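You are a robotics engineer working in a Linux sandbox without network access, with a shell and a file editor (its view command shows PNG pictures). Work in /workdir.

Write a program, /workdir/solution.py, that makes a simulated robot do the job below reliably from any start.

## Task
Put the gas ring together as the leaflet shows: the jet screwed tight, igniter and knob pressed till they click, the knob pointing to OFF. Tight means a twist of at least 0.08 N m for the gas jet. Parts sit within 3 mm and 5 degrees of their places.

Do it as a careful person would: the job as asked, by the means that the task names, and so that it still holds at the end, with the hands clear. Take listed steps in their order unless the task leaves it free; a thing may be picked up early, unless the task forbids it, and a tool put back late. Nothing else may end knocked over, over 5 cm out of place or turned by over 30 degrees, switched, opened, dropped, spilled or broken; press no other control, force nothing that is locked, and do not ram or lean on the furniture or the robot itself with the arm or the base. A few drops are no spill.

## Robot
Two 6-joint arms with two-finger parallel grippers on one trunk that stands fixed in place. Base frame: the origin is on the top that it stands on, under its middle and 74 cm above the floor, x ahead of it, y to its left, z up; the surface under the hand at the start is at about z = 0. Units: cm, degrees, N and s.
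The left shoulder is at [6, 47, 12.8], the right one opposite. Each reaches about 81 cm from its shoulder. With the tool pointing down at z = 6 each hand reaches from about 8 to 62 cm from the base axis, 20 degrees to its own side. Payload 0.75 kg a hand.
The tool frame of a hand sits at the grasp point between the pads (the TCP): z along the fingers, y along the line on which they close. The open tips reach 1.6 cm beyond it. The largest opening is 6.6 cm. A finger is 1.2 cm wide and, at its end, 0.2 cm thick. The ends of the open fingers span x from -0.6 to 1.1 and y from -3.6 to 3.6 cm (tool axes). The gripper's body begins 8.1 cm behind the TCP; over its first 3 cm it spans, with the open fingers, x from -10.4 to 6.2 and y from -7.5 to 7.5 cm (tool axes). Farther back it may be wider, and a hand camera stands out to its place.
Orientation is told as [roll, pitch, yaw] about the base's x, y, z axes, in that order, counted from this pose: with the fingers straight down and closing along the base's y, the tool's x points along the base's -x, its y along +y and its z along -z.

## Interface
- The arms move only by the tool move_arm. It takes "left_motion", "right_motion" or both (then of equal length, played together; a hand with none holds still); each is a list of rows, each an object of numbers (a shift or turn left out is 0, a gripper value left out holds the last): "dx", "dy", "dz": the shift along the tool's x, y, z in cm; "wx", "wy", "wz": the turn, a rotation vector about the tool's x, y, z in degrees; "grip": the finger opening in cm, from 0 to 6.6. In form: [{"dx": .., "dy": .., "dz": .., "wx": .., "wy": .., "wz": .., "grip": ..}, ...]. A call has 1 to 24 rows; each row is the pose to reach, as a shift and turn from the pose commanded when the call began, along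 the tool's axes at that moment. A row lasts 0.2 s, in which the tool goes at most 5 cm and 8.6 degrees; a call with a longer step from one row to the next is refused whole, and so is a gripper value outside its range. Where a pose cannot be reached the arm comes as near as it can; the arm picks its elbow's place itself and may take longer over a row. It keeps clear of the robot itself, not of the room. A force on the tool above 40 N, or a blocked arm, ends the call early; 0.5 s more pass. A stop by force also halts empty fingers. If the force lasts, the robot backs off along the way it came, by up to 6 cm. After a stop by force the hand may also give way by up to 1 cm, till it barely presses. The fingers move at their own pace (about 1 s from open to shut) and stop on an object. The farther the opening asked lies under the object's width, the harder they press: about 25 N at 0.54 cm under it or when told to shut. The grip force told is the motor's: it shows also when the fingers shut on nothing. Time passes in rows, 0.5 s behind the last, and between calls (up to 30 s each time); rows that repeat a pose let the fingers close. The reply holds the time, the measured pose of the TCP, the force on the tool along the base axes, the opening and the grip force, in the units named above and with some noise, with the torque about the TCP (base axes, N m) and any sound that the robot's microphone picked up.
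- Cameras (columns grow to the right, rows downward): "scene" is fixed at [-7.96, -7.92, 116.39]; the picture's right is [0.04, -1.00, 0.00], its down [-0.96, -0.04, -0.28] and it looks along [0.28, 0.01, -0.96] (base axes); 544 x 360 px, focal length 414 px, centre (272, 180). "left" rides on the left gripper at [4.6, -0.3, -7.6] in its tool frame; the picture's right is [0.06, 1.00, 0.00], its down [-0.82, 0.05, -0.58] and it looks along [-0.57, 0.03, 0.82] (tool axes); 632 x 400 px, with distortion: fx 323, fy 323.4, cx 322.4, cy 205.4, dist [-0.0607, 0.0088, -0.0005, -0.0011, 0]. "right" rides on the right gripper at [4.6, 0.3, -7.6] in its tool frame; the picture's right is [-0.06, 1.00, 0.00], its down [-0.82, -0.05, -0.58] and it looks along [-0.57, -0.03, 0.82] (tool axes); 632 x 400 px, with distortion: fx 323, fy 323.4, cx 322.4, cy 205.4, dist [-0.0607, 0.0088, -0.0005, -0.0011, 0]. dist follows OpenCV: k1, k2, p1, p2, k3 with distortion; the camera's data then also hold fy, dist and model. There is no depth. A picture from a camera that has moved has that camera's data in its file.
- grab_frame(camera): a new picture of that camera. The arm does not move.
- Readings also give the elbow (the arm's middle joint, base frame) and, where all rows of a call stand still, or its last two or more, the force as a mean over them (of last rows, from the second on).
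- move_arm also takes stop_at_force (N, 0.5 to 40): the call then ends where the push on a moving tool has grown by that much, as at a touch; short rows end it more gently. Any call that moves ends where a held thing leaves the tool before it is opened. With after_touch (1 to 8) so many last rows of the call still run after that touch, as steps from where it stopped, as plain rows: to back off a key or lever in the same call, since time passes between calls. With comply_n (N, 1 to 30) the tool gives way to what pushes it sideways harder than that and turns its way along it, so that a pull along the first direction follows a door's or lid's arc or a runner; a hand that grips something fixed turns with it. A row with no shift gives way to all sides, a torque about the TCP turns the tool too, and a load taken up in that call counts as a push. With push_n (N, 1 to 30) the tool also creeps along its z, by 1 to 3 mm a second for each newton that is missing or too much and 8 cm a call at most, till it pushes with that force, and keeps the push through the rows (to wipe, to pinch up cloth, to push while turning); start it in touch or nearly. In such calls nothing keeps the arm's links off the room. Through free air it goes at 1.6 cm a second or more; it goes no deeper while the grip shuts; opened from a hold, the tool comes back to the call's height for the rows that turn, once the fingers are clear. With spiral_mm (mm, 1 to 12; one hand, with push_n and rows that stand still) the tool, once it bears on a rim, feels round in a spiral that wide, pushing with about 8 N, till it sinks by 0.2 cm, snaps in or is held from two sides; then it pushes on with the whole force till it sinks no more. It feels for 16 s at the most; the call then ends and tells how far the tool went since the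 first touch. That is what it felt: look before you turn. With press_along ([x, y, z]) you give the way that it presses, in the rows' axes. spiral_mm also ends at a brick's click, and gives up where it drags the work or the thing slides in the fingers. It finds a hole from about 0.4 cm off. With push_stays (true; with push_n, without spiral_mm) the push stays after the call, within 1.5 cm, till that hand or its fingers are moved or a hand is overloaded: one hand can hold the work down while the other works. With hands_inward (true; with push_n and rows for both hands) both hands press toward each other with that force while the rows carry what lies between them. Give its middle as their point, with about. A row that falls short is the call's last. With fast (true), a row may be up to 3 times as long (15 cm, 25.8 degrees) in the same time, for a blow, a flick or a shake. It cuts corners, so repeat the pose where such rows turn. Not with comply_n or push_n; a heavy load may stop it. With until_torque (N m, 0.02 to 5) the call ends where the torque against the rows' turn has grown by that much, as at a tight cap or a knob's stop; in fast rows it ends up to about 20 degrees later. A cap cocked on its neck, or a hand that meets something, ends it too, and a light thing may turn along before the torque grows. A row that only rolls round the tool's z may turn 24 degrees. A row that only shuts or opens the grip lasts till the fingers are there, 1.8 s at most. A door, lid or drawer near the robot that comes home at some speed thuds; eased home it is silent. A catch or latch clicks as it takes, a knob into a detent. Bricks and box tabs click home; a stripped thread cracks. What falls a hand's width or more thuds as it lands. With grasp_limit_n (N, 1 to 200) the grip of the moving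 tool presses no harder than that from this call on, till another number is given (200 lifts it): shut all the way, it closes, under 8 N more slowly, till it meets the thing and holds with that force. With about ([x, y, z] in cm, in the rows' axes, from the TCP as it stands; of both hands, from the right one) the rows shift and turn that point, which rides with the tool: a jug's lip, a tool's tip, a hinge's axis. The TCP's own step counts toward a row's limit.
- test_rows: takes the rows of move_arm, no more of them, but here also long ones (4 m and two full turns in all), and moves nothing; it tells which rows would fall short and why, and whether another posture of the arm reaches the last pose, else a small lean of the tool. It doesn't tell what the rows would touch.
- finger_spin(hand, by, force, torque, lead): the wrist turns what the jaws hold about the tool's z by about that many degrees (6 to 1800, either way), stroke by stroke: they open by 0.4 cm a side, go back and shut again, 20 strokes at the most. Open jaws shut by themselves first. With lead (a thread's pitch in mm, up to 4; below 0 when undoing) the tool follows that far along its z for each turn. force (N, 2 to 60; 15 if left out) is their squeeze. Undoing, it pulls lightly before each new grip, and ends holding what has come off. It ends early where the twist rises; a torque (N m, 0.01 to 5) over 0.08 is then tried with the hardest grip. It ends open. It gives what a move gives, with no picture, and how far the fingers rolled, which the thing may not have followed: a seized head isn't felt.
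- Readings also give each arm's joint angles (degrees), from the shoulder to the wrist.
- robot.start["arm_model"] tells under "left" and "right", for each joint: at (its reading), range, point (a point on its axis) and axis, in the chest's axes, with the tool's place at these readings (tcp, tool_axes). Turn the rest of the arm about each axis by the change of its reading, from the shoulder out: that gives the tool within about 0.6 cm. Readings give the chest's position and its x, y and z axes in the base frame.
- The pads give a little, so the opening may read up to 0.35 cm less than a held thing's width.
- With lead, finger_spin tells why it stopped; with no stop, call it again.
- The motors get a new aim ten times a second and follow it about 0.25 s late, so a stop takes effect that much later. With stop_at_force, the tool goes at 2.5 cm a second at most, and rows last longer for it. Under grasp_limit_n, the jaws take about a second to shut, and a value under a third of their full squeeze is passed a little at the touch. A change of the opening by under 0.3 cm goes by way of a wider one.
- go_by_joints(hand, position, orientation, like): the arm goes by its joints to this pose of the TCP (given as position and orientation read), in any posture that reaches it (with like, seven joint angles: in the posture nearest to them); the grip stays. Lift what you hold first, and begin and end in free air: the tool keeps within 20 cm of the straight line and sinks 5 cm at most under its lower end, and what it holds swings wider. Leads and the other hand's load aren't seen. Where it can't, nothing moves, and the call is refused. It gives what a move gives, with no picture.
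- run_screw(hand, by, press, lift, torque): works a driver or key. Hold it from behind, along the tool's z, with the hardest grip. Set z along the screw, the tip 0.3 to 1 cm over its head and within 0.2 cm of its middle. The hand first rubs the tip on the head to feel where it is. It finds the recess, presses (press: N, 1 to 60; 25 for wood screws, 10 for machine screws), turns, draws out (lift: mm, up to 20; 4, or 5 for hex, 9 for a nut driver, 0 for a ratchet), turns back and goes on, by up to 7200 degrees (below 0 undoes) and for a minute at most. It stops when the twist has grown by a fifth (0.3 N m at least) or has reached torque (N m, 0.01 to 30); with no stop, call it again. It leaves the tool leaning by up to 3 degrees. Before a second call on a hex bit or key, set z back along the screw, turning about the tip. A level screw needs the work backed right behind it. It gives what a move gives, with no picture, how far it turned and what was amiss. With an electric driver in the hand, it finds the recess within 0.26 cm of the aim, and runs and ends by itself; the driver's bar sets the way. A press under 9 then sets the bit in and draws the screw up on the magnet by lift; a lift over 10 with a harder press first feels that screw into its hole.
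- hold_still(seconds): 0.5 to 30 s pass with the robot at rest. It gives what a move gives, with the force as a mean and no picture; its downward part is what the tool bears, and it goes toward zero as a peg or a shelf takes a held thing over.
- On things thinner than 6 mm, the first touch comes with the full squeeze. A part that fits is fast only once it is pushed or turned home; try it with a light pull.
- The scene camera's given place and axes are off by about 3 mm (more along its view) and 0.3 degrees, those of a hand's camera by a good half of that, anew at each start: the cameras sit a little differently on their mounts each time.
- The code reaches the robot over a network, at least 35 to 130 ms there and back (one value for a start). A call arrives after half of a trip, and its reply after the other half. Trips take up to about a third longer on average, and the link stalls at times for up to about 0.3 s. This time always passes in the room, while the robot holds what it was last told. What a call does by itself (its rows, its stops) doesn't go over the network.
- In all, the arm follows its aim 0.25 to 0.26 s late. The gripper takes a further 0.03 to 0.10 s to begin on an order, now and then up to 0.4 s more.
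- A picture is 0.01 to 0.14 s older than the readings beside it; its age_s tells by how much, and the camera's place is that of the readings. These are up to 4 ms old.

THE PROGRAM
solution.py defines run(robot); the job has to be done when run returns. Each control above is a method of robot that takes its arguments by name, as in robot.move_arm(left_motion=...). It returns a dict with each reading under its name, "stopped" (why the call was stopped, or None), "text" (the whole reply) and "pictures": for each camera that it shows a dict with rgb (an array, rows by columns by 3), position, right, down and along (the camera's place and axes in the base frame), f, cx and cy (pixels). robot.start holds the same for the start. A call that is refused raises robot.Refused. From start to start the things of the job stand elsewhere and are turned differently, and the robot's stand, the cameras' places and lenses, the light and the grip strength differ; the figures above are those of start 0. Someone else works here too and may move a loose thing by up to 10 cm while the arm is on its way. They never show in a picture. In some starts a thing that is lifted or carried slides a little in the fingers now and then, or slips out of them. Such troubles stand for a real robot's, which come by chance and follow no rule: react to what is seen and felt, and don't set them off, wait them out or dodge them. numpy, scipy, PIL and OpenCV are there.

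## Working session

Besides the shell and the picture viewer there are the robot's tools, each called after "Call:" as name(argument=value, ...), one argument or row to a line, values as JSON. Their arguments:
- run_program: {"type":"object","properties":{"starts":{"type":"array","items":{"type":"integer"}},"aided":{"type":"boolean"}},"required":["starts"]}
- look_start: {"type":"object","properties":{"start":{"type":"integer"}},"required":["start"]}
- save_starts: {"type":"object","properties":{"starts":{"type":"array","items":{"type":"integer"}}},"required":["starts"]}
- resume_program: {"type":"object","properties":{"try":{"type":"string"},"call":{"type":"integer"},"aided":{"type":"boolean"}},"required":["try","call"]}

Start 0 reads:
time_s: 0.0
left_position: [33.07, 12.18, 23.83]
left_orientation: [0.7, 0.6, -0.2]
left_contact_force: [0.0, 0.5, 0.8]
left_wrist_torque: [0.03, -0.03, 0.05]
left_width: 6.58
left_grip_force: 0.1
left_joint angles: [52.1, 17.6, 0.0, 64.3, 0.0, 99.0, 51.8]
left_elbow: [15.06, 35.52, 39.68]
right_position: [31.05, -16.8, 23.86]
right_orientation: [-0.7, 0.6, 0.2]
right_contact_force: [0.8, 0.4, -0.7]
right_wrist_torque: [-0.02, 0.01, -0.04]
right_width: 6.59
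right_grip_force: 0.0
right_joint angles: [50.3, 7.1, 0.0, 79.1, 0.0, 94.8, 50.1]
right_elbow: [12.18, -39.61, 41.83]
chest position: [0.02, -0.0, 12.8]
chest axes: [[1.0, 0.0004, 0.0], [-0.0004, 1.0, 0.0], [0.0, 0.0, 1.0]]
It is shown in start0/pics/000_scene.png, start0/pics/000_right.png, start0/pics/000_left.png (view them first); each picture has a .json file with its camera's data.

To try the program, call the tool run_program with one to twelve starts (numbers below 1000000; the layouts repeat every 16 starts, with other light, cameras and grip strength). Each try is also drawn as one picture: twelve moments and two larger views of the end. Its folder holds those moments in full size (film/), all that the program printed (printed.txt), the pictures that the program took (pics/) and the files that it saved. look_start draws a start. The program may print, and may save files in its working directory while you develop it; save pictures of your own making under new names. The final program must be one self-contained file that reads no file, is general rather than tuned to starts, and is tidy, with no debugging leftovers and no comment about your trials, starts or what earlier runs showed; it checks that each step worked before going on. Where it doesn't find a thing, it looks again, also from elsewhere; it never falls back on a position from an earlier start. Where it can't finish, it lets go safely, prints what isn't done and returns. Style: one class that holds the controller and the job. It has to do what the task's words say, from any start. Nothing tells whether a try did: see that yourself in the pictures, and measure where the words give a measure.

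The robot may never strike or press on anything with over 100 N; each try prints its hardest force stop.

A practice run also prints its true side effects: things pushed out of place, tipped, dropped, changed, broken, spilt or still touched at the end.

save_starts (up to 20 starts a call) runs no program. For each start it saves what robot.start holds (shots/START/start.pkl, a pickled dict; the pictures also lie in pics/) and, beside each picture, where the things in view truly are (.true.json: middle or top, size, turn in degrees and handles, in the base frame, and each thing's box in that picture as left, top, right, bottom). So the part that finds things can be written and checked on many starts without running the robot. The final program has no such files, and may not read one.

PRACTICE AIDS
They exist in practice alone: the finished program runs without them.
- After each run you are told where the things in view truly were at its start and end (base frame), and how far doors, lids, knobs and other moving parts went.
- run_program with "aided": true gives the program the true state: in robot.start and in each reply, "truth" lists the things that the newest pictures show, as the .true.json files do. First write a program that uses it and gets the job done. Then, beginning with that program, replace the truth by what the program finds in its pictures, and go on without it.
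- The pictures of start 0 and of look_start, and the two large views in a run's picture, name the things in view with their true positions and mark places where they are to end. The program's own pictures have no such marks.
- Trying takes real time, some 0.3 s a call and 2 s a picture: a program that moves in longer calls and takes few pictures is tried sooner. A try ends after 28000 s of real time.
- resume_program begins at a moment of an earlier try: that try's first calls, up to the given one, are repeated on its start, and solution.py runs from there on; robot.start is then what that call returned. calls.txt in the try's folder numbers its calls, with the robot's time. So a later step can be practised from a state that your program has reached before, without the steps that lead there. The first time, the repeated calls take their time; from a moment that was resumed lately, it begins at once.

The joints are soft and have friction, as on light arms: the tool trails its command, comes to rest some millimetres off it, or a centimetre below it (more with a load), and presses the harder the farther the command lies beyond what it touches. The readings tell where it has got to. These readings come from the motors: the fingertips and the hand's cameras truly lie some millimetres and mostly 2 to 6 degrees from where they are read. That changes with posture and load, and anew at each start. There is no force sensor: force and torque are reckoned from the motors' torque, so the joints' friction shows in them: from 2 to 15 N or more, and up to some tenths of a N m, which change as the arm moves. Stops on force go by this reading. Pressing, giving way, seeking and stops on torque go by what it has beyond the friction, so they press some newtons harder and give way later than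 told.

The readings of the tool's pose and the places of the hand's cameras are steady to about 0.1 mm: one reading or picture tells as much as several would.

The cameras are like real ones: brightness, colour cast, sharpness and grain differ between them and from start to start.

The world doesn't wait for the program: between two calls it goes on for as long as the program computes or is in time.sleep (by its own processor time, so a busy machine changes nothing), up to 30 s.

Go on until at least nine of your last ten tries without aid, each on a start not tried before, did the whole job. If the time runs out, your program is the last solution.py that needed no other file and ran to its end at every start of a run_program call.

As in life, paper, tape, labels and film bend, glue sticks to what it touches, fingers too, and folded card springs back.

```bash
cd /workdir; ls -laR . | head -50; cat start0/pics/*.json
```

```text
.:
total 16
drwxr-xr-x  4 agent agent 4096 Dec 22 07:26 .
drwxr-xr-x 22 root  root  4096 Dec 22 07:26 ..
drwxr-xr-x  2 agent agent 4096 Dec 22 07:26 pics
drwxr-xr-x  3 agent agent 4096 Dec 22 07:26 start0

./pics:
total 8
drwxr-xr-x 2 agent agent 4096 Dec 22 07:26 .
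drwxr-xr-x 4 agent agent 4096 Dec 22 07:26 ..

./start0:
total 12
drwxr-xr-x 3 agent agent 4096 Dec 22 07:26 .
drwxr-xr-x 4 agent agent 4096 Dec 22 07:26 ..
drwxr-xr-x 2 agent agent 4096 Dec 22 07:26 pics

./start0/pics:
total 900
drwxr-xr-x 2 agent agent   4096 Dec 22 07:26 .
drwxr-xr-x 3 agent agent   4096 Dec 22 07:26 ..
-rw-r--r-- 1 agent agent    273 Jan  1  1970 000_left.json
-rw-r--r-- 1 agent agent 307524 Jan  1  1970 000_left.png
-rw-r--r-- 1 agent agent    277 Jan  1  1970 000_right.json
-rw-r--r-- 1 agent agent 296724 Jan  1  1970 000_right.png
-rw-r--r-- 1 agent agent    196 Jan  1  1970 000_scene.json
-rw-r--r-- 1 agent agent 289867 Jan  1  1970 000_scene.png
{"position": [28.52, 11.88, 31.49], "right": [-0.0564, 0.9984, 0.0131], "down": [0.822, 0.039, 0.5681], "along": [0.5667, 0.0428, -0.8228], "f": 323.0, "cx": 322.4, "cy": 205.4, "fy": 323.4, "dist": [-0.0607, 0.0088, -0.0005, -0.0011, 0], "model": "radial", "age_s": 0.037}{"position": [26.47, -16.46, 31.51], "right": [0.0549, 0.9984, -0.0135], "down": [0.8222, -0.0375, 0.5679], "along": [0.5664, -0.0423, -0.823], "f": 323.0, "cx": 322.4, "cy": 205.4, "fy": 323.4, "dist": [-0.0607, 0.0088, -0.0005, -0.0011, 0], "model": "radial", "age_s": 0.022}{"position": [-7.96, -7.92, 116.39], "right": [0.0413, -0.9991, 0.0], "down": [-0.9586, -0.0396, -0.2821], "along": [0.2819, 0.0116, -0.9594], "f": 413.6, "cx": 272.0, "cy": 180.0, "age_s": 0.034}
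```

View /workdir/start0/pics/000_scene.png

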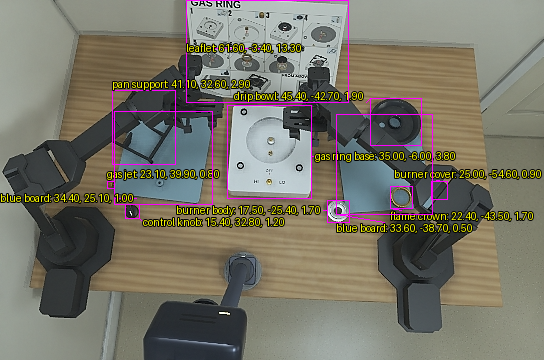

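View /workdir/start0/pics/000_right.png

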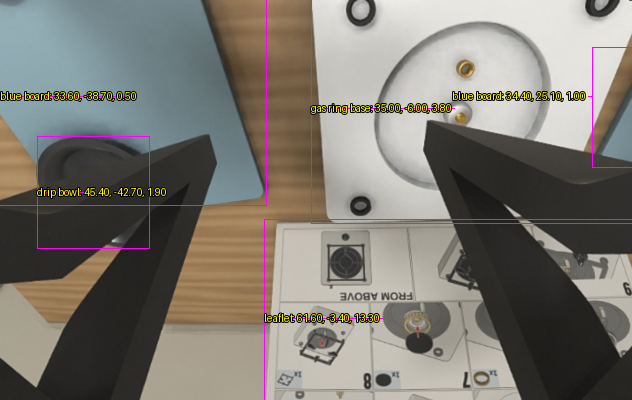

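View /workdir/start0/pics/000_left.png

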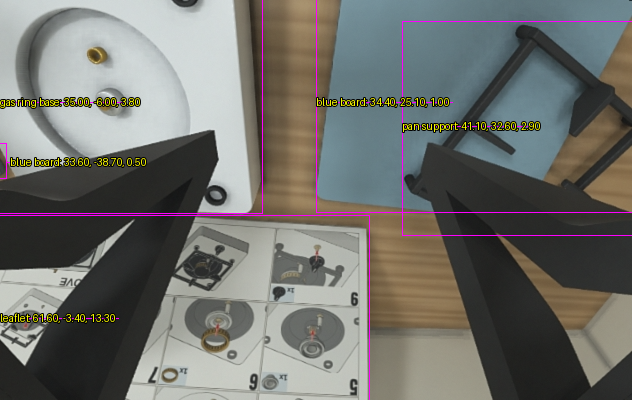

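Call:
save_starts(
  starts=[0,1,2,3,4,5,6,7,8,9,10,11,12,13,14,15],
)

```text
shots/0: start.pkl, pics/000_scene.true.json, pics/000_right.true.json, pics/000_left.true.json
shots/1: start.pkl, pics/000_scene.true.json, pics/000_right.true.json, pics/000_left.true.json
shots/2: start.pkl, pics/000_scene.true.json, pics/000_right.true.json, pics/000_left.true.json
shots/3: start.pkl, pics/000_scene.true.json, pics/000_right.true.json, pics/000_left.true.json
shots/4: start.pkl, pics/000_scene.true.json, pics/000_right.true.json, pics/000_left.true.json
shots/5: start.pkl, pics/000_scene.true.json, pics/000_right.true.json, pics/000_left.true.json
shots/6: start.pkl, pics/000_scene.true.json, pics/000_right.true.json, pics/000_left.true.json
shots/7: start.pkl, pics/000_scene.true.json, pics/000_right.true.json, pics/000_left.true.json
shots/8: start.pkl, pics/000_scene.true.json, pics/000_right.true.json, pics/000_left.true.json
shots/9: start.pkl, pics/000_scene.true.json, pics/000_right.true.json, pics/000_left.true.json
shots/10: start.pkl, pics/000_scene.true.json, pics/000_right.true.json, pics/000_left.true.json
shots/11: start.pkl, pics/000_scene.true.json, pics/000_right.true.json, pics/000_left.true.json
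shots/12: start.pkl, pics/000_scene.true.json, pics/000_right.true.json, pics/000_left.true.json
shots/13: start.pkl, pics/000_scene.true.json, pics/000_right.true.json, pics/000_left.true.json
shots/14: start.pkl, pics/000_scene.true.json, pics/000_right.true.json, pics/000_left.true.json
shots/15: start.pkl, pics/000_scene.true.json, pics/000_right.true.json, pics/000_left.true.json
```

```bash
cd /workdir; ls -R shots | head -40; cat shots/0/pics/*scene*.true.json; nproc; free -g; python3 -V; pip list 2>/dev/null
```

```text
shots:
0
1
10
11
12
13
14
15
2
3
4
5
6
7
8
9

shots/0:
pics
start.pkl

shots/0/pics:
000_left.json
000_left.png
000_left.true.json
000_right.json
000_right.png
000_right.true.json
000_scene.json
000_scene.png
000_scene.true.json

shots/1:
pics
start.pkl

shots/1/pics:
000_left.json
000_left.png
{"time_s": 0.0, "things": [{"name": "gas ring base", "centre": [35.0, -6.0, 3.8], "size": [23.0, 27.6, 7.5], "yaw": -90.0, "tilt": 0, "foot_top_z": [0.0, 7.5], "box": [227, 105, 311, 198]}, {"name": "drip bowl", "centre": [45.4, -42.7, 1.9], "size": [15.2, 15.2, 1.7], "yaw": -170.0, "tilt": 0, "foot_top_z": [1.0, 2.7], "box": [370, 98, 421, 145]}, {"name": "burner body", "centre": [17.5, -25.4, 1.7], "size": [6.0, 6.0, 3.4], "yaw": -56.0, "tilt": 0, "foot_top_z": [0.0, 3.4], "box": [327, 200, 349, 222]}, {"name": "flame crown", "centre": [22.4, -43.5, 1.7], "size": [6.0, 6.0, 1.3], "yaw": -23.0, "tilt": 0, "foot_top_z": [1.0, 2.3], "box": [390, 186, 412, 208]}, {"name": "burner cover", "centre": [25.0, -54.6, 0.9], "size": [6.0, 6.0, 1.4], "yaw": -160.0, "tilt": 5, "foot_top_z": [-0.1, 1.9], "box": [431, 181, 447, 199]}, {"name": "pan support", "centre": [41.1, 32.6, 2.9], "size": [17.5, 17.5, 4.7], "yaw": 155.0, "tilt": 3, "foot_top_z": [0.0, 5.7], "box":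 [112, 90, 175, 164]}, {"name": "gas jet", "centre": [23.1, 39.9, 0.8], "size": [1.7, 1.7, 1.7], "yaw": 174.0, "tilt": 89, "foot_top_z": [-0.4, 2.0], "box": [107, 181, 114, 188]}, {"name": "control knob", "centre": [15.4, 32.8, 1.2], "size": [3.8, 3.8, 2.4], "yaw": 121.0, "tilt": 0, "foot_top_z": [0.0, 2.4], "box": [125, 204, 139, 218]}, {"name": "blue board", "centre": [34.4, 25.1, 1.0], "size": [25.0, 30.0, 2.0], "yaw": -95.0, "tilt": 0, "foot_top_z": [0.0, 2.0], "box": [114, 111, 212, 204]}, {"name": "blue board", "centre": [33.6, -38.7, 0.5], "size": [25.0, 30.0, 1.0], "yaw": -84.0, "tilt": 0, "foot_top_z": [0.0, 1.0], "box": [336, 114, 432, 214]}, {"name": "leaflet", "centre": [61.6, -3.4, 13.3], "size": [42.0, 19.3, 26.5], "yaw": -92.0, "tilt": 0, "foot_top_z": [0.0, 26.5], "box": [186, 0, 348, 102]}]}2
               total        used        free      shared  buff/cache   available
Mem:               3           0           3           0           0           3
Swap:              0           0           0
Python 3.13.15
```

```bash
cd /workdir; python3 -c "
import pickle,pprint,numpy as np
d=pickle.load(open('shots/0/start.pkl','rb'))
for k,v in d.items():
    if k=='pictures':
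        for c,p in v.items(): print(c,{a:(b.shape if hasattr(b,'shape') and b.ndim>1 else b) for a,b in p.items()})
    else: print(k,':',v)
import cv2,scipy,PIL;print(cv2.__version__,scipy.__version__,np.__version__)
"
python3 - <<'E'
import json
for s in range(16):
    print('---',s)
    for t in json.load(open(f'/workdir/shots/{s}/pics/000_scene.true.json'))['things']:
        print('  ',t['name'].ljust(15),t['centre'],t['size'],t['yaw'],t['tilt'],t['foot_top_z'],{k:v for k,v in t.items() if k not in('name','centre','size','yaw','tilt','foot_top_z','box')})
E
python3 -c "import matplotlib" ; python3 -c "import torch"; python3 -c "import sklearn"; python3 -c "import numba"; which gcc g++ cc
```

```text
stopped : None
text : time_s: 0.0
left_position: [33.07, 12.18, 23.83]
left_orientation: [0.7, 0.6, -0.2]
left_contact_force: [0.0, 0.5, 0.8]
left_wrist_torque: [0.03, -0.03, 0.05]
left_width: 6.58
left_grip_force: 0.1
left_joint angles: [52.1, 17.6, 0.0, 64.3, 0.0, 99.0, 51.8]
left_elbow: [15.06, 35.52, 39.68]
right_position: [31.05, -16.8, 23.86]
right_orientation: [-0.7, 0.6, 0.2]
right_contact_force: [0.8, 0.4, -0.7]
right_wrist_torque: [-0.02, 0.01, -0.04]
right_width: 6.59
right_grip_force: 0.0
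right_joint angles: [50.3, 7.1, 0.0, 79.1, 0.0, 94.8, 50.1]
right_elbow: [12.18, -39.61, 41.83]
chest position: [0.02, -0.0, 12.8]
chest axes: [[1.0, 0.0004, 0.0], [-0.0004, 1.0, 0.0], [0.0, 0.0, 1.0]]
time_s : 0.0
left_position : [33.07, 12.18, 23.83]
left_orientation : [0.7, 0.6, -0.2]
left_contact_force : [0.0, 0.5, 0.8]
left_wrist_torque : [0.03, -0.03, 0.05]
left_width : 6.58
left_grip_force : 0.1
left_joint angles : [52.1, 17.6, 0.0, 64.3, 0.0, 99.0, 51.8]
left_elbow : [15.06, 35.52, 39.68]
right_position : [31.05, -16.8, 23.86]
right_orientation : [-0.7, 0.6, 0.2]
right_contact_force : [0.8, 0.4, -0.7]
right_wrist_torque : [-0.02, 0.01, -0.04]
right_width : 6.59
right_grip_force : 0.0
right_joint angles : [50.3, 7.1, 0.0, 79.1, 0.0, 94.8, 50.1]
right_elbow : [12.18, -39.61, 41.83]
chest position : [0.02, -0.0, 12.8]
chest axes : [[1.0, 0.0004, 0.0], [-0.0004, 1.0, 0.0], [0.0, 0.0, 1.0]]
scene {'position': array([ -7.96,  -7.92, 116.39]), 'right': array([ 0.0413, -0.9991,  0.    ]), 'down': array([-0.9586, -0.0396, -0.2821]), 'along': array([ 0.2819,  0.0116, -0.9594]), 'f': 413.6, 'cx': 272.0, 'cy': 180.0, 'age_s': 0.034, 'rgb': (360, 544, 3)}
right {'position': array([ 26.47, -16.46,  31.51]), 'right': array([ 0.0549,  0.9984, -0.0135]), 'down': array([ 0.8222, -0.0375,  0.5679]), 'along': array([ 0.5664, -0.0423, -0.823 ]), 'f': 323.0, 'cx': 322.4, 'cy': 205.4, 'fy': 323.4, 'dist': array([-0.0607,  0.0088, -0.0005, -0.0011,  0.    ]), 'model': 'radial', 'age_s': 0.022, 'rgb': (400, 632, 3)}
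left {'position': array([28.52, 11.88, 31.49]), 'right': array([-0.0564,  0.9984,  0.0131]), 'down': array([0.822 , 0.039 , 0.5681]), 'along': array([ 0.5667,  0.0428, -0.8228]), 'f': 323.0, 'cx': 322.4, 'cy': 205.4, 'fy': 323.4, 'dist': array([-0.0607,  0.0088, -0.0005, -0.0011,  0.    ]), 'model': 'radial', 'age_s': 0.037, 'rgb': (400, 632, 3)}
arm_model : {'left': {'at': [52.14, 17.62, 0.0, 64.32, 0.03, 99.0, 51.84], 'range': [[-175.0, 175.0], [-104.0, 70.0], [0.0, 0.0], [2.0, 178.0], [-175.0, 175.0], [-105.0, 126.0], [-175.0, 175.0]], 'point': [[6.0, 47.0, -4.8], [6.0, 47.0, 0.0], [6.0, 47.0, 0.0], [15.06, 35.35, 26.79], [27.21, 19.72, 29.6], [33.28, 11.9, 31.0], [33.17, 12.03, 20.53]], 'axis': [[0.0, 0.0, -1.0], [0.7895, 0.6137, 0.0], [0.0, 0.0, 0.0], [0.7895, 0.6137, 0.0], [-0.6076, 0.7817, -0.1402], [0.7896, 0.6137, -0.0004], [0.0105, -0.0127, 0.9999]], 'slides': [False, False, False, False, False, False, False], 'tcp': [33.08, 12.15, 11.03], 'tool_axes': [[-0.9999, 0.0045, 0.0097], [0.0046, 0.9999, 0.0127], [-0.0097, 0.0127, -0.9999]]}, 'right': {'at': [50.33, 7.13, 0.0, 79.06, 0.01, 94.77, 50.09], 'range': [[-175.0, 175.0], [-104.0, 70.0], [0.0, 0.0], [2.0, 178.0], [-175.0, 175.0], [-105.0, 126.0], [-175.0, 175.0]], 'point': [[6.0, -47.0, -4.8], [6.0, -47.0, 0.0], [6.0, -47.0, 0.0], [12.15, -39.59, 29.03], [24.89, -24.22, 30.36], [31.26, -16.54, 31.03], [31.14, -16.68, 20.56]], 'axis': [[0.0, 0.0, 1.0], [-0.7698, 0.6383, 0.0], [0.0, 0.0, 0.0], [-0.7698, 0.6383, 0.0], [0.6369, 0.7681, 0.0665], [-0.7698, 0.6383, 0.0003], [-0.0109, -0.0127, -0.9999]], 'slides': [False, False, False, False, False, False, False], 'tcp': [31.05, -16.8, 11.06], 'tool_axes': [[-0.9999, -0.0034, 0.0101], [-0.0036, 0.9999, -0.0126], [-0.0101, -0.0127, -0.9999]]}}
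4.12.0 1.16.1 2.3.5
--- 0
   gas ring base   [35.0, -6.0, 3.8] [23.0, 27.6, 7.5] -90.0 0 [0.0, 7.5] {}
   drip bowl       [45.4, -42.7, 1.9] [15.2, 15.2, 1.7] -170.0 0 [1.0, 2.7] {}
   burner body     [17.5, -25.4, 1.7] [6.0, 6.0, 3.4] -56.0 0 [0.0, 3.4] {}
   flame crown     [22.4, -43.5, 1.7] [6.0, 6.0, 1.3] -23.0 0 [1.0, 2.3] {}
   burner cover    [25.0, -54.6, 0.9] [6.0, 6.0, 1.4] -160.0 5 [-0.1, 1.9] {}
   pan support     [41.1, 32.6, 2.9] [17.5, 17.5, 4.7] 155.0 3 [0.0, 5.7] {}
   gas jet         [23.1, 39.9, 0.8] [1.7, 1.7, 1.7] 174.0 89 [-0.4, 2.0] {}
   control knob    [15.4, 32.8, 1.2] [3.8, 3.8, 2.4] 121.0 0 [0.0, 2.4] {}
   blue board      [34.4, 25.1, 1.0] [25.0, 30.0, 2.0] -95.0 0 [0.0, 2.0] {}
   blue board      [33.6, -38.7, 0.5] [25.0, 30.0, 1.0] -84.0 0 [0.0, 1.0] {}
   leaflet         [61.6, -3.4, 13.3] [42.0, 19.3, 26.5] -92.0 0 [0.0, 26.5] {}
--- 1
   gas ring base   [30.0, -6.0, 3.8] [23.0, 27.6, 7.5] -90.0 0 [0.0, 7.5] {}
   drip bowl       [38.6, -44.0, 1.9] [15.2, 15.2, 1.7] -91.0 0 [1.0, 2.7] {}
   burner body     [13.1, -23.7, 2.7] [6.0, 6.0, 3.4] 81.0 0 [1.0, 4.4] {}
   flame crown     [30.2, -57.3, 0.7] [6.0, 6.0, 1.3] 99.0 0 [0.0, 1.3] {}
   burner cover    [9.8, -12.6, 0.7] [6.0, 6.0, 1.4] -115.0 0 [0.0, 1.4] {}
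   pan support     [35.8, 24.3, 3.4] [17.5, 17.5, 4.7] -103.0 0 [1.0, 5.7] {}
   gas jet         [15.5, 16.0, 0.9] [1.7, 1.7, 1.7] -64.0 0 [0.0, 1.7] {}
   control knob    [18.3, 40.8, 1.8] [3.8, 3.8, 2.4] 49.0 22 [-0.3, 3.9] {}
   blue board      [31.7, 26.2, 1.0] [25.0, 30.0, 2.0] -103.0 0 [0.0, 2.0] {}
   leaflet         [56.8, -3.6, 13.3] [42.0, 19.3, 26.5] -89.0 0 [0.0, 26.5] {}
   blue board      [28.4, -33.5, 0.5] [25.0, 30.0, 1.0] -84.0 0 [0.0, 1.0] {}
--- 2
   gas ring base   [35.0, 4.0, 3.8] [23.0, 27.6, 7.5] -90.0 0 [0.0, 7.5] {}
   drip bowl       [48.7, -36.3, 1.9] [15.2, 15.2, 1.7] 149.0 0 [1.0, 2.7] {}
   burner body     [28.7, -31.5, 2.7] [6.0, 6.0, 3.4] -65.0 0 [1.0, 4.4] {}
   flame crown     [19.1, -21.1, 1.3] [6.0, 6.0, 1.3] 148.0 13 [-0.1, 2.6] {}
   burner cover    [22.0, -40.8, 0.7] [6.0, 6.0, 1.4] -102.0 0 [0.0, 1.4] {}
   pan support     [34.4, 39.1, 3.4] [17.5, 17.5, 4.7] 126.0 0 [1.0, 5.7] {}
   gas jet         [15.7, 24.0, 0.9] [1.7, 1.7, 1.7] -134.0 0 [0.0, 1.7] {}
   igniter         [30.8, 19.3, 1.7] [1.0, 1.0, 3.4] -6.0 0 [0.0, 3.5] {}
   control knob    [17.4, 13.1, 1.2] [3.8, 3.8, 2.4] 66.0 0 [0.0, 2.4] {}
   blue board      [37.1, -28.2, 0.5] [25.0, 30.0, 1.0] -72.0 0 [0.0, 1.0] {}
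   leaflet         [60.5, 4.0, 13.3] [42.0, 19.3, 26.5] -90.0 0 [0.0, 26.5] {}
   blue board      [33.9, 34.4, 1.0] [25.0, 30.0, 2.0] -106.0 0 [0.0, 2.0] {}
--- 3
   gas ring base   [35.0, -1.5, 3.8] [23.0, 27.6, 7.5] -92.0 0 [0.0, 7.5] {}
   drip bowl       [36.2, -46.3, 1.9] [15.2, 15.2, 1.7] -69.0 0 [1.0, 2.7] {}
   burner body     [19.6, -31.7, 2.7] [6.0, 6.0, 3.4] 152.0 0 [1.0, 4.4] {}
   flame crown     [13.6, -11.1, 0.7] [6.0, 6.0, 1.3] 133.0 0 [0.0, 1.3] {}
   burner cover    [21.6, -46.4, 1.7] [6.0, 6.0, 1.4] 101.0 0 [1.0, 2.4] {}
   pan support     [37.1, 28.9, 3.4] [17.5, 17.5, 4.7] -95.0 0 [1.0, 5.7] {}
   igniter         [45.4, 13.6, 0.5] [1.0, 1.0, 3.4] -12.0 90 [-0.2, 1.2] {}
   control knob    [20.9, 14.8, 1.2] [3.8, 3.8, 2.4] -98.0 0 [0.0, 2.4] {}
   blue board      [34.2, -34.8, 0.5] [25.0, 30.0, 1.0] -82.0 0 [0.0, 1.0] {}
   blue board      [32.7, 30.2, 1.0] [25.0, 30.0, 2.0] -95.0 0 [0.0, 2.0] {}
   leaflet         [60.5, -1.0, 13.3] [42.0, 19.3, 26.5] -90.0 0 [0.0, 26.5] {}
--- 4
   gas ring base   [35.0, -6.0, 3.8] [23.0, 27.6, 7.5] -90.0 0 [0.0, 7.5] {}
   drip bowl       [49.2, -40.5, 1.9] [15.2, 15.2, 1.7] -78.0 0 [1.0, 2.7] {}
   burner body     [15.2, -12.4, 1.7] [6.0, 6.0, 3.4] 177.0 0 [0.0, 3.4] {}
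   flame crown     [18.5, -24.0, 1.2] [6.0, 6.0, 1.3] 72.0 11 [-0.2, 2.6] {}
   burner cover    [16.2, -34.9, 0.7] [6.0, 6.0, 1.4] 121.0 0 [0.0, 1.4] {}
   pan support     [44.3, 29.9, 2.9] [17.5, 17.5, 4.7] 90.0 3 [0.0, 5.7] {}
   gas jet         [17.4, 20.0, 0.9] [1.7, 1.7, 1.7] 100.0 0 [0.0, 1.7] {}
   control knob    [39.2, 15.3, 2.2] [3.8, 3.8, 2.4] 59.0 0 [1.0, 3.4] {}
   blue board      [35.9, -35.4, 0.5] [25.0, 30.0, 1.0] -77.0 0 [0.0, 1.0] {}
   blue board      [36.3, 27.2, 1.0] [25.0, 30.0, 2.0] -100.0 0 [0.0, 2.0] {}
   leaflet         [61.3, -6.1, 13.3] [42.0, 19.3, 26.5] -90.0 0 [0.0, 26.5] {}
--- 5
   gas ring base   [34.3, 4.7, 3.8] [23.0, 27.6, 7.5] -90.0 0 [0.0, 7.5] {}
   drip bowl       [35.3, -45.7, 1.6] [15.2, 15.2, 1.7] -69.0 7 [-0.3, 3.5] {}
   burner body     [49.5, -28.4, 2.7] [6.0, 6.0, 3.4] -111.0 0 [1.0, 4.4] {}
   flame crown     [20.6, -31.9, 1.3] [6.0, 6.0, 1.3] -132.0 13 [-0.2, 2.9] {}
   burner cover    [20.2, -24.2, 1.7] [6.0, 6.0, 1.4] -1.0 0 [1.0, 2.4] {}
   pan support     [34.4, 33.8, 3.4] [17.5, 17.5, 4.7] 71.0 0 [1.0, 5.7] {}
   gas jet         [33.5, 53.9, 0.9] [1.7, 1.7, 1.7] 71.0 0 [0.0, 1.7] {}
   control knob    [46.2, 46.2, 2.2] [3.8, 3.8, 2.4] 75.0 0 [1.0, 3.4] {}
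   blue board      [38.5, 36.9, 1.0] [25.0, 30.0, 2.0] -114.0 0 [0.0, 2.0] {}
   leaflet         [60.7, 4.5, 13.3] [42.0, 19.3, 26.5] -88.0 0 [0.0, 26.5] {}
   blue board      [37.3, -28.9, 0.5] [25.0, 30.0, 1.0] -66.0 0 [0.0, 1.0] {}
--- 6
   gas ring base   [34.3, -6.2, 3.8] [23.0, 27.6, 7.5] -88.0 0 [0.0, 7.5] {}
   drip bowl       [47.9, -41.6, 1.9] [15.2, 15.2, 1.7] -37.0 0 [1.0, 2.7] {}
   burner body     [31.7, -29.6, 2.7] [6.0, 6.0, 3.4] 101.0 0 [1.0, 4.4] {}
   flame crown     [20.2, -41.6, 1.5] [6.0, 6.0, 1.3] -74.0 17 [0.0, 3.1] {}
   burner cover    [19.2, -34.1, 1.7] [6.0, 6.0, 1.4] -26.0 0 [1.0, 2.4] {}
   pan support     [39.9, 29.0, 3.4] [17.5, 17.5, 4.7] -25.0 0 [1.0, 5.7] {}
   gas jet         [16.4, 4.3, 0.9] [1.7, 1.7, 1.7] 135.0 0 [0.0, 1.7] {}
   igniter         [33.5, 10.8, 1.7] [1.0, 1.0, 3.4] 58.0 0 [0.0, 3.5] {}
   control knob    [14.5, 27.5, 1.2] [3.8, 3.8, 2.4] -27.0 0 [0.0, 2.4] {}
   blue board      [33.5, 25.6, 1.0] [25.0, 30.0, 2.0] -103.0 0 [0.0, 2.0] {}
   leaflet         [61.3, -5.7, 13.3] [42.0, 19.3, 26.5] -88.0 0 [0.0, 26.5] {}
   blue board      [35.7, -39.8, 0.5] [25.0, 30.0, 1.0] -77.0 0 [0.0, 1.0] {}
--- 7
   gas ring base   [30.0, 4.0, 3.8] [23.0, 27.6, 7.5] -90.0 0 [0.0, 7.5] {}
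   drip bowl       [33.9, -20.7, 1.9] [15.2, 15.2, 1.7] 25.0 0 [1.0, 2.7] {}
   burner body     [24.1, -42.5, 2.2] [6.0, 6.0, 3.4] -92.0 57 [-1.7, 6.1] {}
   flame crown     [37.3, -35.5, 1.7] [6.0, 6.0, 1.3] 64.0 0 [1.0, 2.3] {}
   burner cover    [10.3, -9.3, 0.7] [6.0, 6.0, 1.4] 4.0 0 [0.0, 1.4] {}
   pan support     [32.5, 28.1, 3.4] [17.5, 17.5, 4.7] -18.0 0 [1.0, 5.7] {}
   gas jet         [12.6, 32.9, 0.9] [1.7, 1.7, 1.7] -87.0 0 [0.0, 1.7] {}
   control knob    [24.8, 48.8, 1.9] [3.8, 3.8, 2.4] -33.0 23 [-0.2, 3.9] {}
   blue board      [31.5, 33.5, 1.0] [25.0, 30.0, 2.0] -102.0 0 [0.0, 2.0] {}
   leaflet         [55.5, 4.0, 13.3] [42.0, 19.3, 26.5] -90.0 0 [0.0, 26.5] {}
   blue board      [31.5, -25.5, 0.5] [25.0, 30.0, 1.0] -78.0 0 [0.0, 1.0] {}
--- 8
   gas ring base   [28.3, -6.3, 3.8] [23.0, 27.6, 7.5] -92.0 0 [0.0, 7.5] {}
   drip bowl       [38.8, -46.9, 1.9] [15.2, 15.2, 1.7] -108.0 0 [1.0, 2.7] {}
   burner body     [20.8, -49.1, 2.7] [6.0, 6.0, 3.4] -143.0 0 [1.0, 4.4] {}
   flame crown     [24.2, -31.4, 1.7] [6.0, 6.0, 1.3] 24.0 0 [1.0, 2.3] {}
   burner cover    [14.1, -25.3, 1.4] [6.0, 6.0, 1.4] 18.0 19 [-0.5, 3.2] {}
   pan support     [36.9, 30.1, 2.9] [17.5, 17.5, 4.7] 22.0 3 [0.0, 5.7] {}
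   gas jet         [32.8, 10.2, 0.9] [1.7, 1.7, 1.7] -135.0 0 [0.0, 1.7] {}
   control knob    [10.9, 14.4, 1.2] [3.8, 3.8, 2.4] 71.0 0 [0.0, 2.4] {}
   blue board      [29.7, 24.6, 1.0] [25.0, 30.0, 2.0] -90.0 0 [0.0, 2.0] {}
   blue board      [28.8, -38.0, 0.5] [25.0, 30.0, 1.0] -87.0 0 [0.0, 1.0] {}
--- 9
   gas ring base   [35.0, -6.0, 3.8] [23.0, 27.6, 7.5] -90.0 0 [0.0, 7.5] {}
   drip bowl       [45.1, -46.2, 1.9] [15.2, 15.2, 1.7] 129.0 0 [1.0, 2.7] {}
   burner body     [25.4, -26.9, 2.7] [6.0, 6.0, 3.4] 12.0 0 [1.0, 4.4] {}
   flame crown     [9.6, -14.6, 0.7] [6.0, 6.0, 1.3] 157.0 0 [0.0, 1.3] {}
   burner cover    [20.4, -40.9, 0.9] [6.0, 6.0, 1.4] 11.0 5 [-0.1, 1.9] {}
   pan support     [43.6, 26.2, 3.4] [17.5, 17.5, 4.7] -16.0 0 [1.0, 5.7] {}
   control knob    [25.6, 34.8, 2.2] [3.8, 3.8, 2.4] 53.0 0 [1.0, 3.4] {}
   blue board      [37.2, -35.9, 0.5] [25.0, 30.0, 1.0] -77.0 0 [0.0, 1.0] {}
   blue board      [36.8, 24.6, 1.0] [25.0, 30.0, 2.0] -100.0 0 [0.0, 2.0] {}
   leaflet         [60.5, -6.0, 13.3] [42.0, 19.3, 26.5] -90.0 0 [0.0, 26.5] {}
--- 10
   gas ring base   [35.0, 4.0, 3.8] [23.0, 27.6, 7.5] -90.0 0 [0.0, 7.5] {}
   drip bowl       [32.5, -19.0, 1.9] [15.2, 15.2, 1.7] 115.0 0 [1.0, 2.7] {}
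   burner body     [12.9, -25.9, 1.7] [6.0, 6.0, 3.4] -110.0 0 [0.0, 3.4] {}
   flame crown     [17.8, -15.1, 1.2] [6.0, 6.0, 1.3] 168.0 12 [-0.2, 2.7] {}
   burner cover    [24.1, -40.9, 1.7] [6.0, 6.0, 1.4] 100.0 0 [1.0, 2.4] {}
   pan support     [39.4, 31.3, 3.4] [17.5, 17.5, 4.7] -94.0 0 [1.0, 5.7] {}
   gas jet         [19.9, 27.3, 1.9] [1.7, 1.7, 1.7] 91.0 0 [1.0, 2.7] {}
   control knob    [20.8, 43.7, 2.2] [3.8, 3.8, 2.4] 178.0 0 [1.0, 3.4] {}
   blue board      [35.0, 32.6, 1.0] [25.0, 30.0, 2.0] -94.0 0 [0.0, 2.0] {}
   blue board      [33.8, -26.5, 0.5] [25.0, 30.0, 1.0] -78.0 0 [0.0, 1.0] {}
   leaflet         [60.7, 0.1, 13.3] [42.0, 19.3, 26.5] -89.0 0 [0.0, 26.5] {}
--- 11
   gas ring base   [33.7, -6.4, 3.8] [23.0, 27.6, 7.5] -92.0 0 [0.0, 7.5] {}
   drip bowl       [37.6, -30.0, 1.9] [15.2, 15.2, 1.7] 99.0 0 [1.0, 2.7] {}
   burner body     [30.9, -53.1, 1.7] [6.0, 6.0, 3.4] -87.0 0 [0.0, 3.4] {}
   flame crown     [19.9, -31.5, 1.6] [6.0, 6.0, 1.3] 122.0 19 [-0.3, 3.6] {}
   burner cover    [22.5, -52.5, 0.9] [6.0, 6.0, 1.4] -81.0 5 [-0.1, 1.9] {}
   pan support     [40.1, 26.2, 3.4] [17.5, 17.5, 4.7] -99.0 0 [1.0, 5.7] {}
   control knob    [25.2, 36.4, 2.2] [3.8, 3.8, 2.4] 178.0 0 [1.0, 3.4] {}
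   blue board      [35.8, -35.9, 0.5] [25.0, 30.0, 1.0] -83.0 0 [0.0, 1.0] {}
   blue board      [35.8, 27.9, 1.0] [25.0, 30.0, 2.0] -99.0 0 [0.0, 2.0] {}
   leaflet         [60.5, -6.0, 13.3] [42.0, 19.3, 26.5] -90.0 0 [0.0, 26.5] {}
--- 12
   gas ring base   [35.0, -1.0, 3.8] [23.0, 27.6, 7.5] -90.0 0 [0.0, 7.5] {}
   drip bowl       [39.6, -23.1, 1.9] [15.2, 15.2, 1.7] -172.0 0 [1.0, 2.7] {}
   burner body     [17.8, -29.0, 1.7] [6.0, 6.0, 3.4] 60.0 0 [0.0, 3.4] {}
   flame crown     [13.8, -14.2, 0.7] [6.0, 6.0, 1.3] 19.0 0 [0.0, 1.3] {}
   burner cover    [17.8, -38.3, 0.7] [6.0, 6.0, 1.4] 21.0 0 [0.0, 1.4] {}
   pan support     [36.0, 27.5, 3.4] [17.5, 17.5, 4.7] 177.0 0 [1.0, 5.7] {}
   gas jet         [17.8, 14.0, 0.9] [1.7, 1.7, 1.7] -107.0 0 [0.0, 1.7] {}
   control knob    [25.0, 47.9, 1.2] [3.8, 3.8, 2.4] -119.0 0 [0.0, 2.4] {}
   blue board      [36.5, -29.6, 0.5] [25.0, 30.0, 1.0] -81.0 0 [0.0, 1.0] {}
   blue board      [33.8, 31.1, 1.0] [25.0, 30.0, 2.0] -94.0 0 [0.0, 2.0] {}
   leaflet         [61.5, -0.6, 13.3] [42.0, 19.3, 26.5] -91.0 0 [0.0, 26.5] {}
--- 13
   gas ring base   [35.0, 9.0, 3.8] [23.0, 27.6, 7.5] -90.0 0 [0.0, 7.5] {}
   drip bowl       [45.2, -24.7, 1.9] [15.2, 15.2, 1.7] -160.0 0 [1.0, 2.7] {}
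   burner body     [16.4, -21.5, 1.7] [6.0, 6.0, 3.4] -100.0 0 [0.0, 3.4] {}
   flame crown     [30.9, -32.6, 1.7] [6.0, 6.0, 1.3] 114.0 0 [1.0, 2.3] {}
   burner cover    [20.8, -7.4, 0.7] [6.0, 6.0, 1.4] 176.0 0 [0.0, 1.4] {}
   pan support     [40.9, 40.0, 3.4] [17.5, 17.5, 4.7] -105.0 0 [1.0, 5.7] {}
   gas jet         [15.6, 35.2, 0.9] [1.7, 1.7, 1.7] 129.0 0 [0.0, 1.7] {}
   igniter         [38.5, 26.2, 1.7] [1.0, 1.0, 3.4] 139.0 0 [0.0, 3.5] {}
   control knob    [22.4, 38.7, 2.2] [3.8, 3.8, 2.4] -28.0 0 [1.0, 3.4] {}
   blue board      [36.8, 42.1, 1.0] [25.0, 30.0, 2.0] -105.0 0 [0.0, 2.0] {}
   blue board      [36.5, -20.5, 0.5] [25.0, 30.0, 1.0] -78.0 0 [0.0, 1.0] {}
   leaflet         [60.5, 9.0, 13.3] [42.0, 19.3, 26.5] -90.0 0 [0.0, 26.5] {}
--- 14
   gas ring base   [35.0, -5.8, 3.8] [23.0, 27.6, 7.5] -92.0 0 [0.0, 7.5] {}
   drip bowl       [48.5, -41.4, 1.9] [15.2, 15.2, 1.7] 72.0 0 [1.0, 2.7] {}
   burner body     [30.4, -28.8, 2.7] [6.0, 6.0, 3.4] -75.0 0 [1.0, 4.4] {}
   flame crown     [19.4, -35.7, 1.6] [6.0, 6.0, 1.3] -128.0 19 [-0.4, 3.5] {}
   burner cover    [31.9, -47.1, 1.7] [6.0, 6.0, 1.4] -63.0 0 [1.0, 2.4] {}
   pan support     [41.5, 28.0, 2.9] [17.5, 17.5, 4.7] -7.0 3 [0.0, 5.7] {}
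   gas jet         [39.9, 12.0, 1.9] [1.7, 1.7, 1.7] 36.0 0 [1.0, 2.7] {}
   control knob    [17.9, 37.7, 1.2] [3.8, 3.8, 2.4] 41.0 0 [0.0, 2.4] {}
   blue board      [35.4, -36.3, 0.5] [25.0, 30.0, 1.0] -75.0 0 [0.0, 1.0] {}
   blue board      [33.8, 24.4, 1.0] [25.0, 30.0, 2.0] -106.0 0 [0.0, 2.0] {}
   leaflet         [61.5, -5.5, 13.3] [42.0, 19.3, 26.5] -92.0 0 [0.0, 26.5] {}
--- 15
   gas ring base   [33.8, 8.3, 3.8] [23.0, 27.6, 7.5] -91.0 0 [0.0, 7.5] {}
   drip bowl       [51.5, -28.3, 1.9] [15.2, 15.2, 1.7] -38.0 0 [1.0, 2.7] {}
   burner body     [17.8, -17.0, 1.7] [6.0, 6.0, 3.4] -7.0 0 [0.0, 3.4] {}
   flame crown     [29.8, -10.8, 1.7] [6.0, 6.0, 1.3] 118.0 0 [1.0, 2.3] {}
   burner cover    [24.6, -36.2, 1.7] [6.0, 6.0, 1.4] -127.0 0 [1.0, 2.4] {}
   pan support     [38.5, 36.2, 3.4] [17.5, 17.5, 4.7] -99.0 0 [1.0, 5.7] {}
   gas jet         [21.5, 28.6, 1.9] [1.7, 1.7, 1.7] 129.0 0 [1.0, 2.7] {}
   igniter         [22.9, 54.4, 0.5] [1.0, 1.0, 3.4] 171.0 90 [-0.2, 1.2] {}
   control knob    [15.7, 27.2, 1.2] [3.8, 3.8, 2.4] 167.0 0 [0.0, 2.4] {}
   blue board      [36.6, -22.2, 0.5] [25.0, 30.0, 1.0] -81.0 0 [0.0, 1.0] {}
   blue board      [34.2, 37.9, 1.0] [25.0, 30.0, 2.0] -99.0 0 [0.0, 2.0] {}
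   leaflet         [61.2, 9.7, 13.3] [42.0, 19.3, 26.5] -88.0 0 [0.0, 26.5] {}Traceback (most recent call last):
  File "<string>", line 1, in <module>
    import matplotlib
ModuleNotFoundError: No module named 'matplotlib'
Traceback (most recent call last):
  File "<string>", line 1, in <module>
    import torch
ModuleNotFoundError: No module named 'torch'
Traceback (most recent call last):
  File "<string>", line 1, in <module>
    import sklearn
ModuleNotFoundError: No module named 'sklearn'
Traceback (most recent call last):
  File "<string>", line 1, in <module>
    import numba
ModuleNotFoundError: No module named 'numba'
which: no gcc in (/usr/local/sbin:/usr/local/bin:/usr/sbin:/usr/bin:/sbin:/bin)
which: no g++ in (/usr/local/sbin:/usr/local/bin:/usr/sbin:/usr/bin:/sbin:/bin)
which: no cc in (/usr/local/sbin:/usr/local/bin:/usr/sbin:/usr/bin:/sbin:/bin)
```

```bash
cd /workdir; mkdir -p v; python3 - <<'E'
import cv2,numpy as np
for g in range(4):
    ims=[cv2.resize(cv2.imread(f'shots/{s}/pics/000_scene.png'),None,fx=1.7,fy=1.7,interpolation=cv2.INTER_CUBIC) for s in range(4*g,4*g+4)]
    cv2.imwrite(f'v/sc{g}.png',np.vstack([np.hstack(ims[:2]),np.hstack(ims[2:])]))
E
```

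```text
(no output)
```

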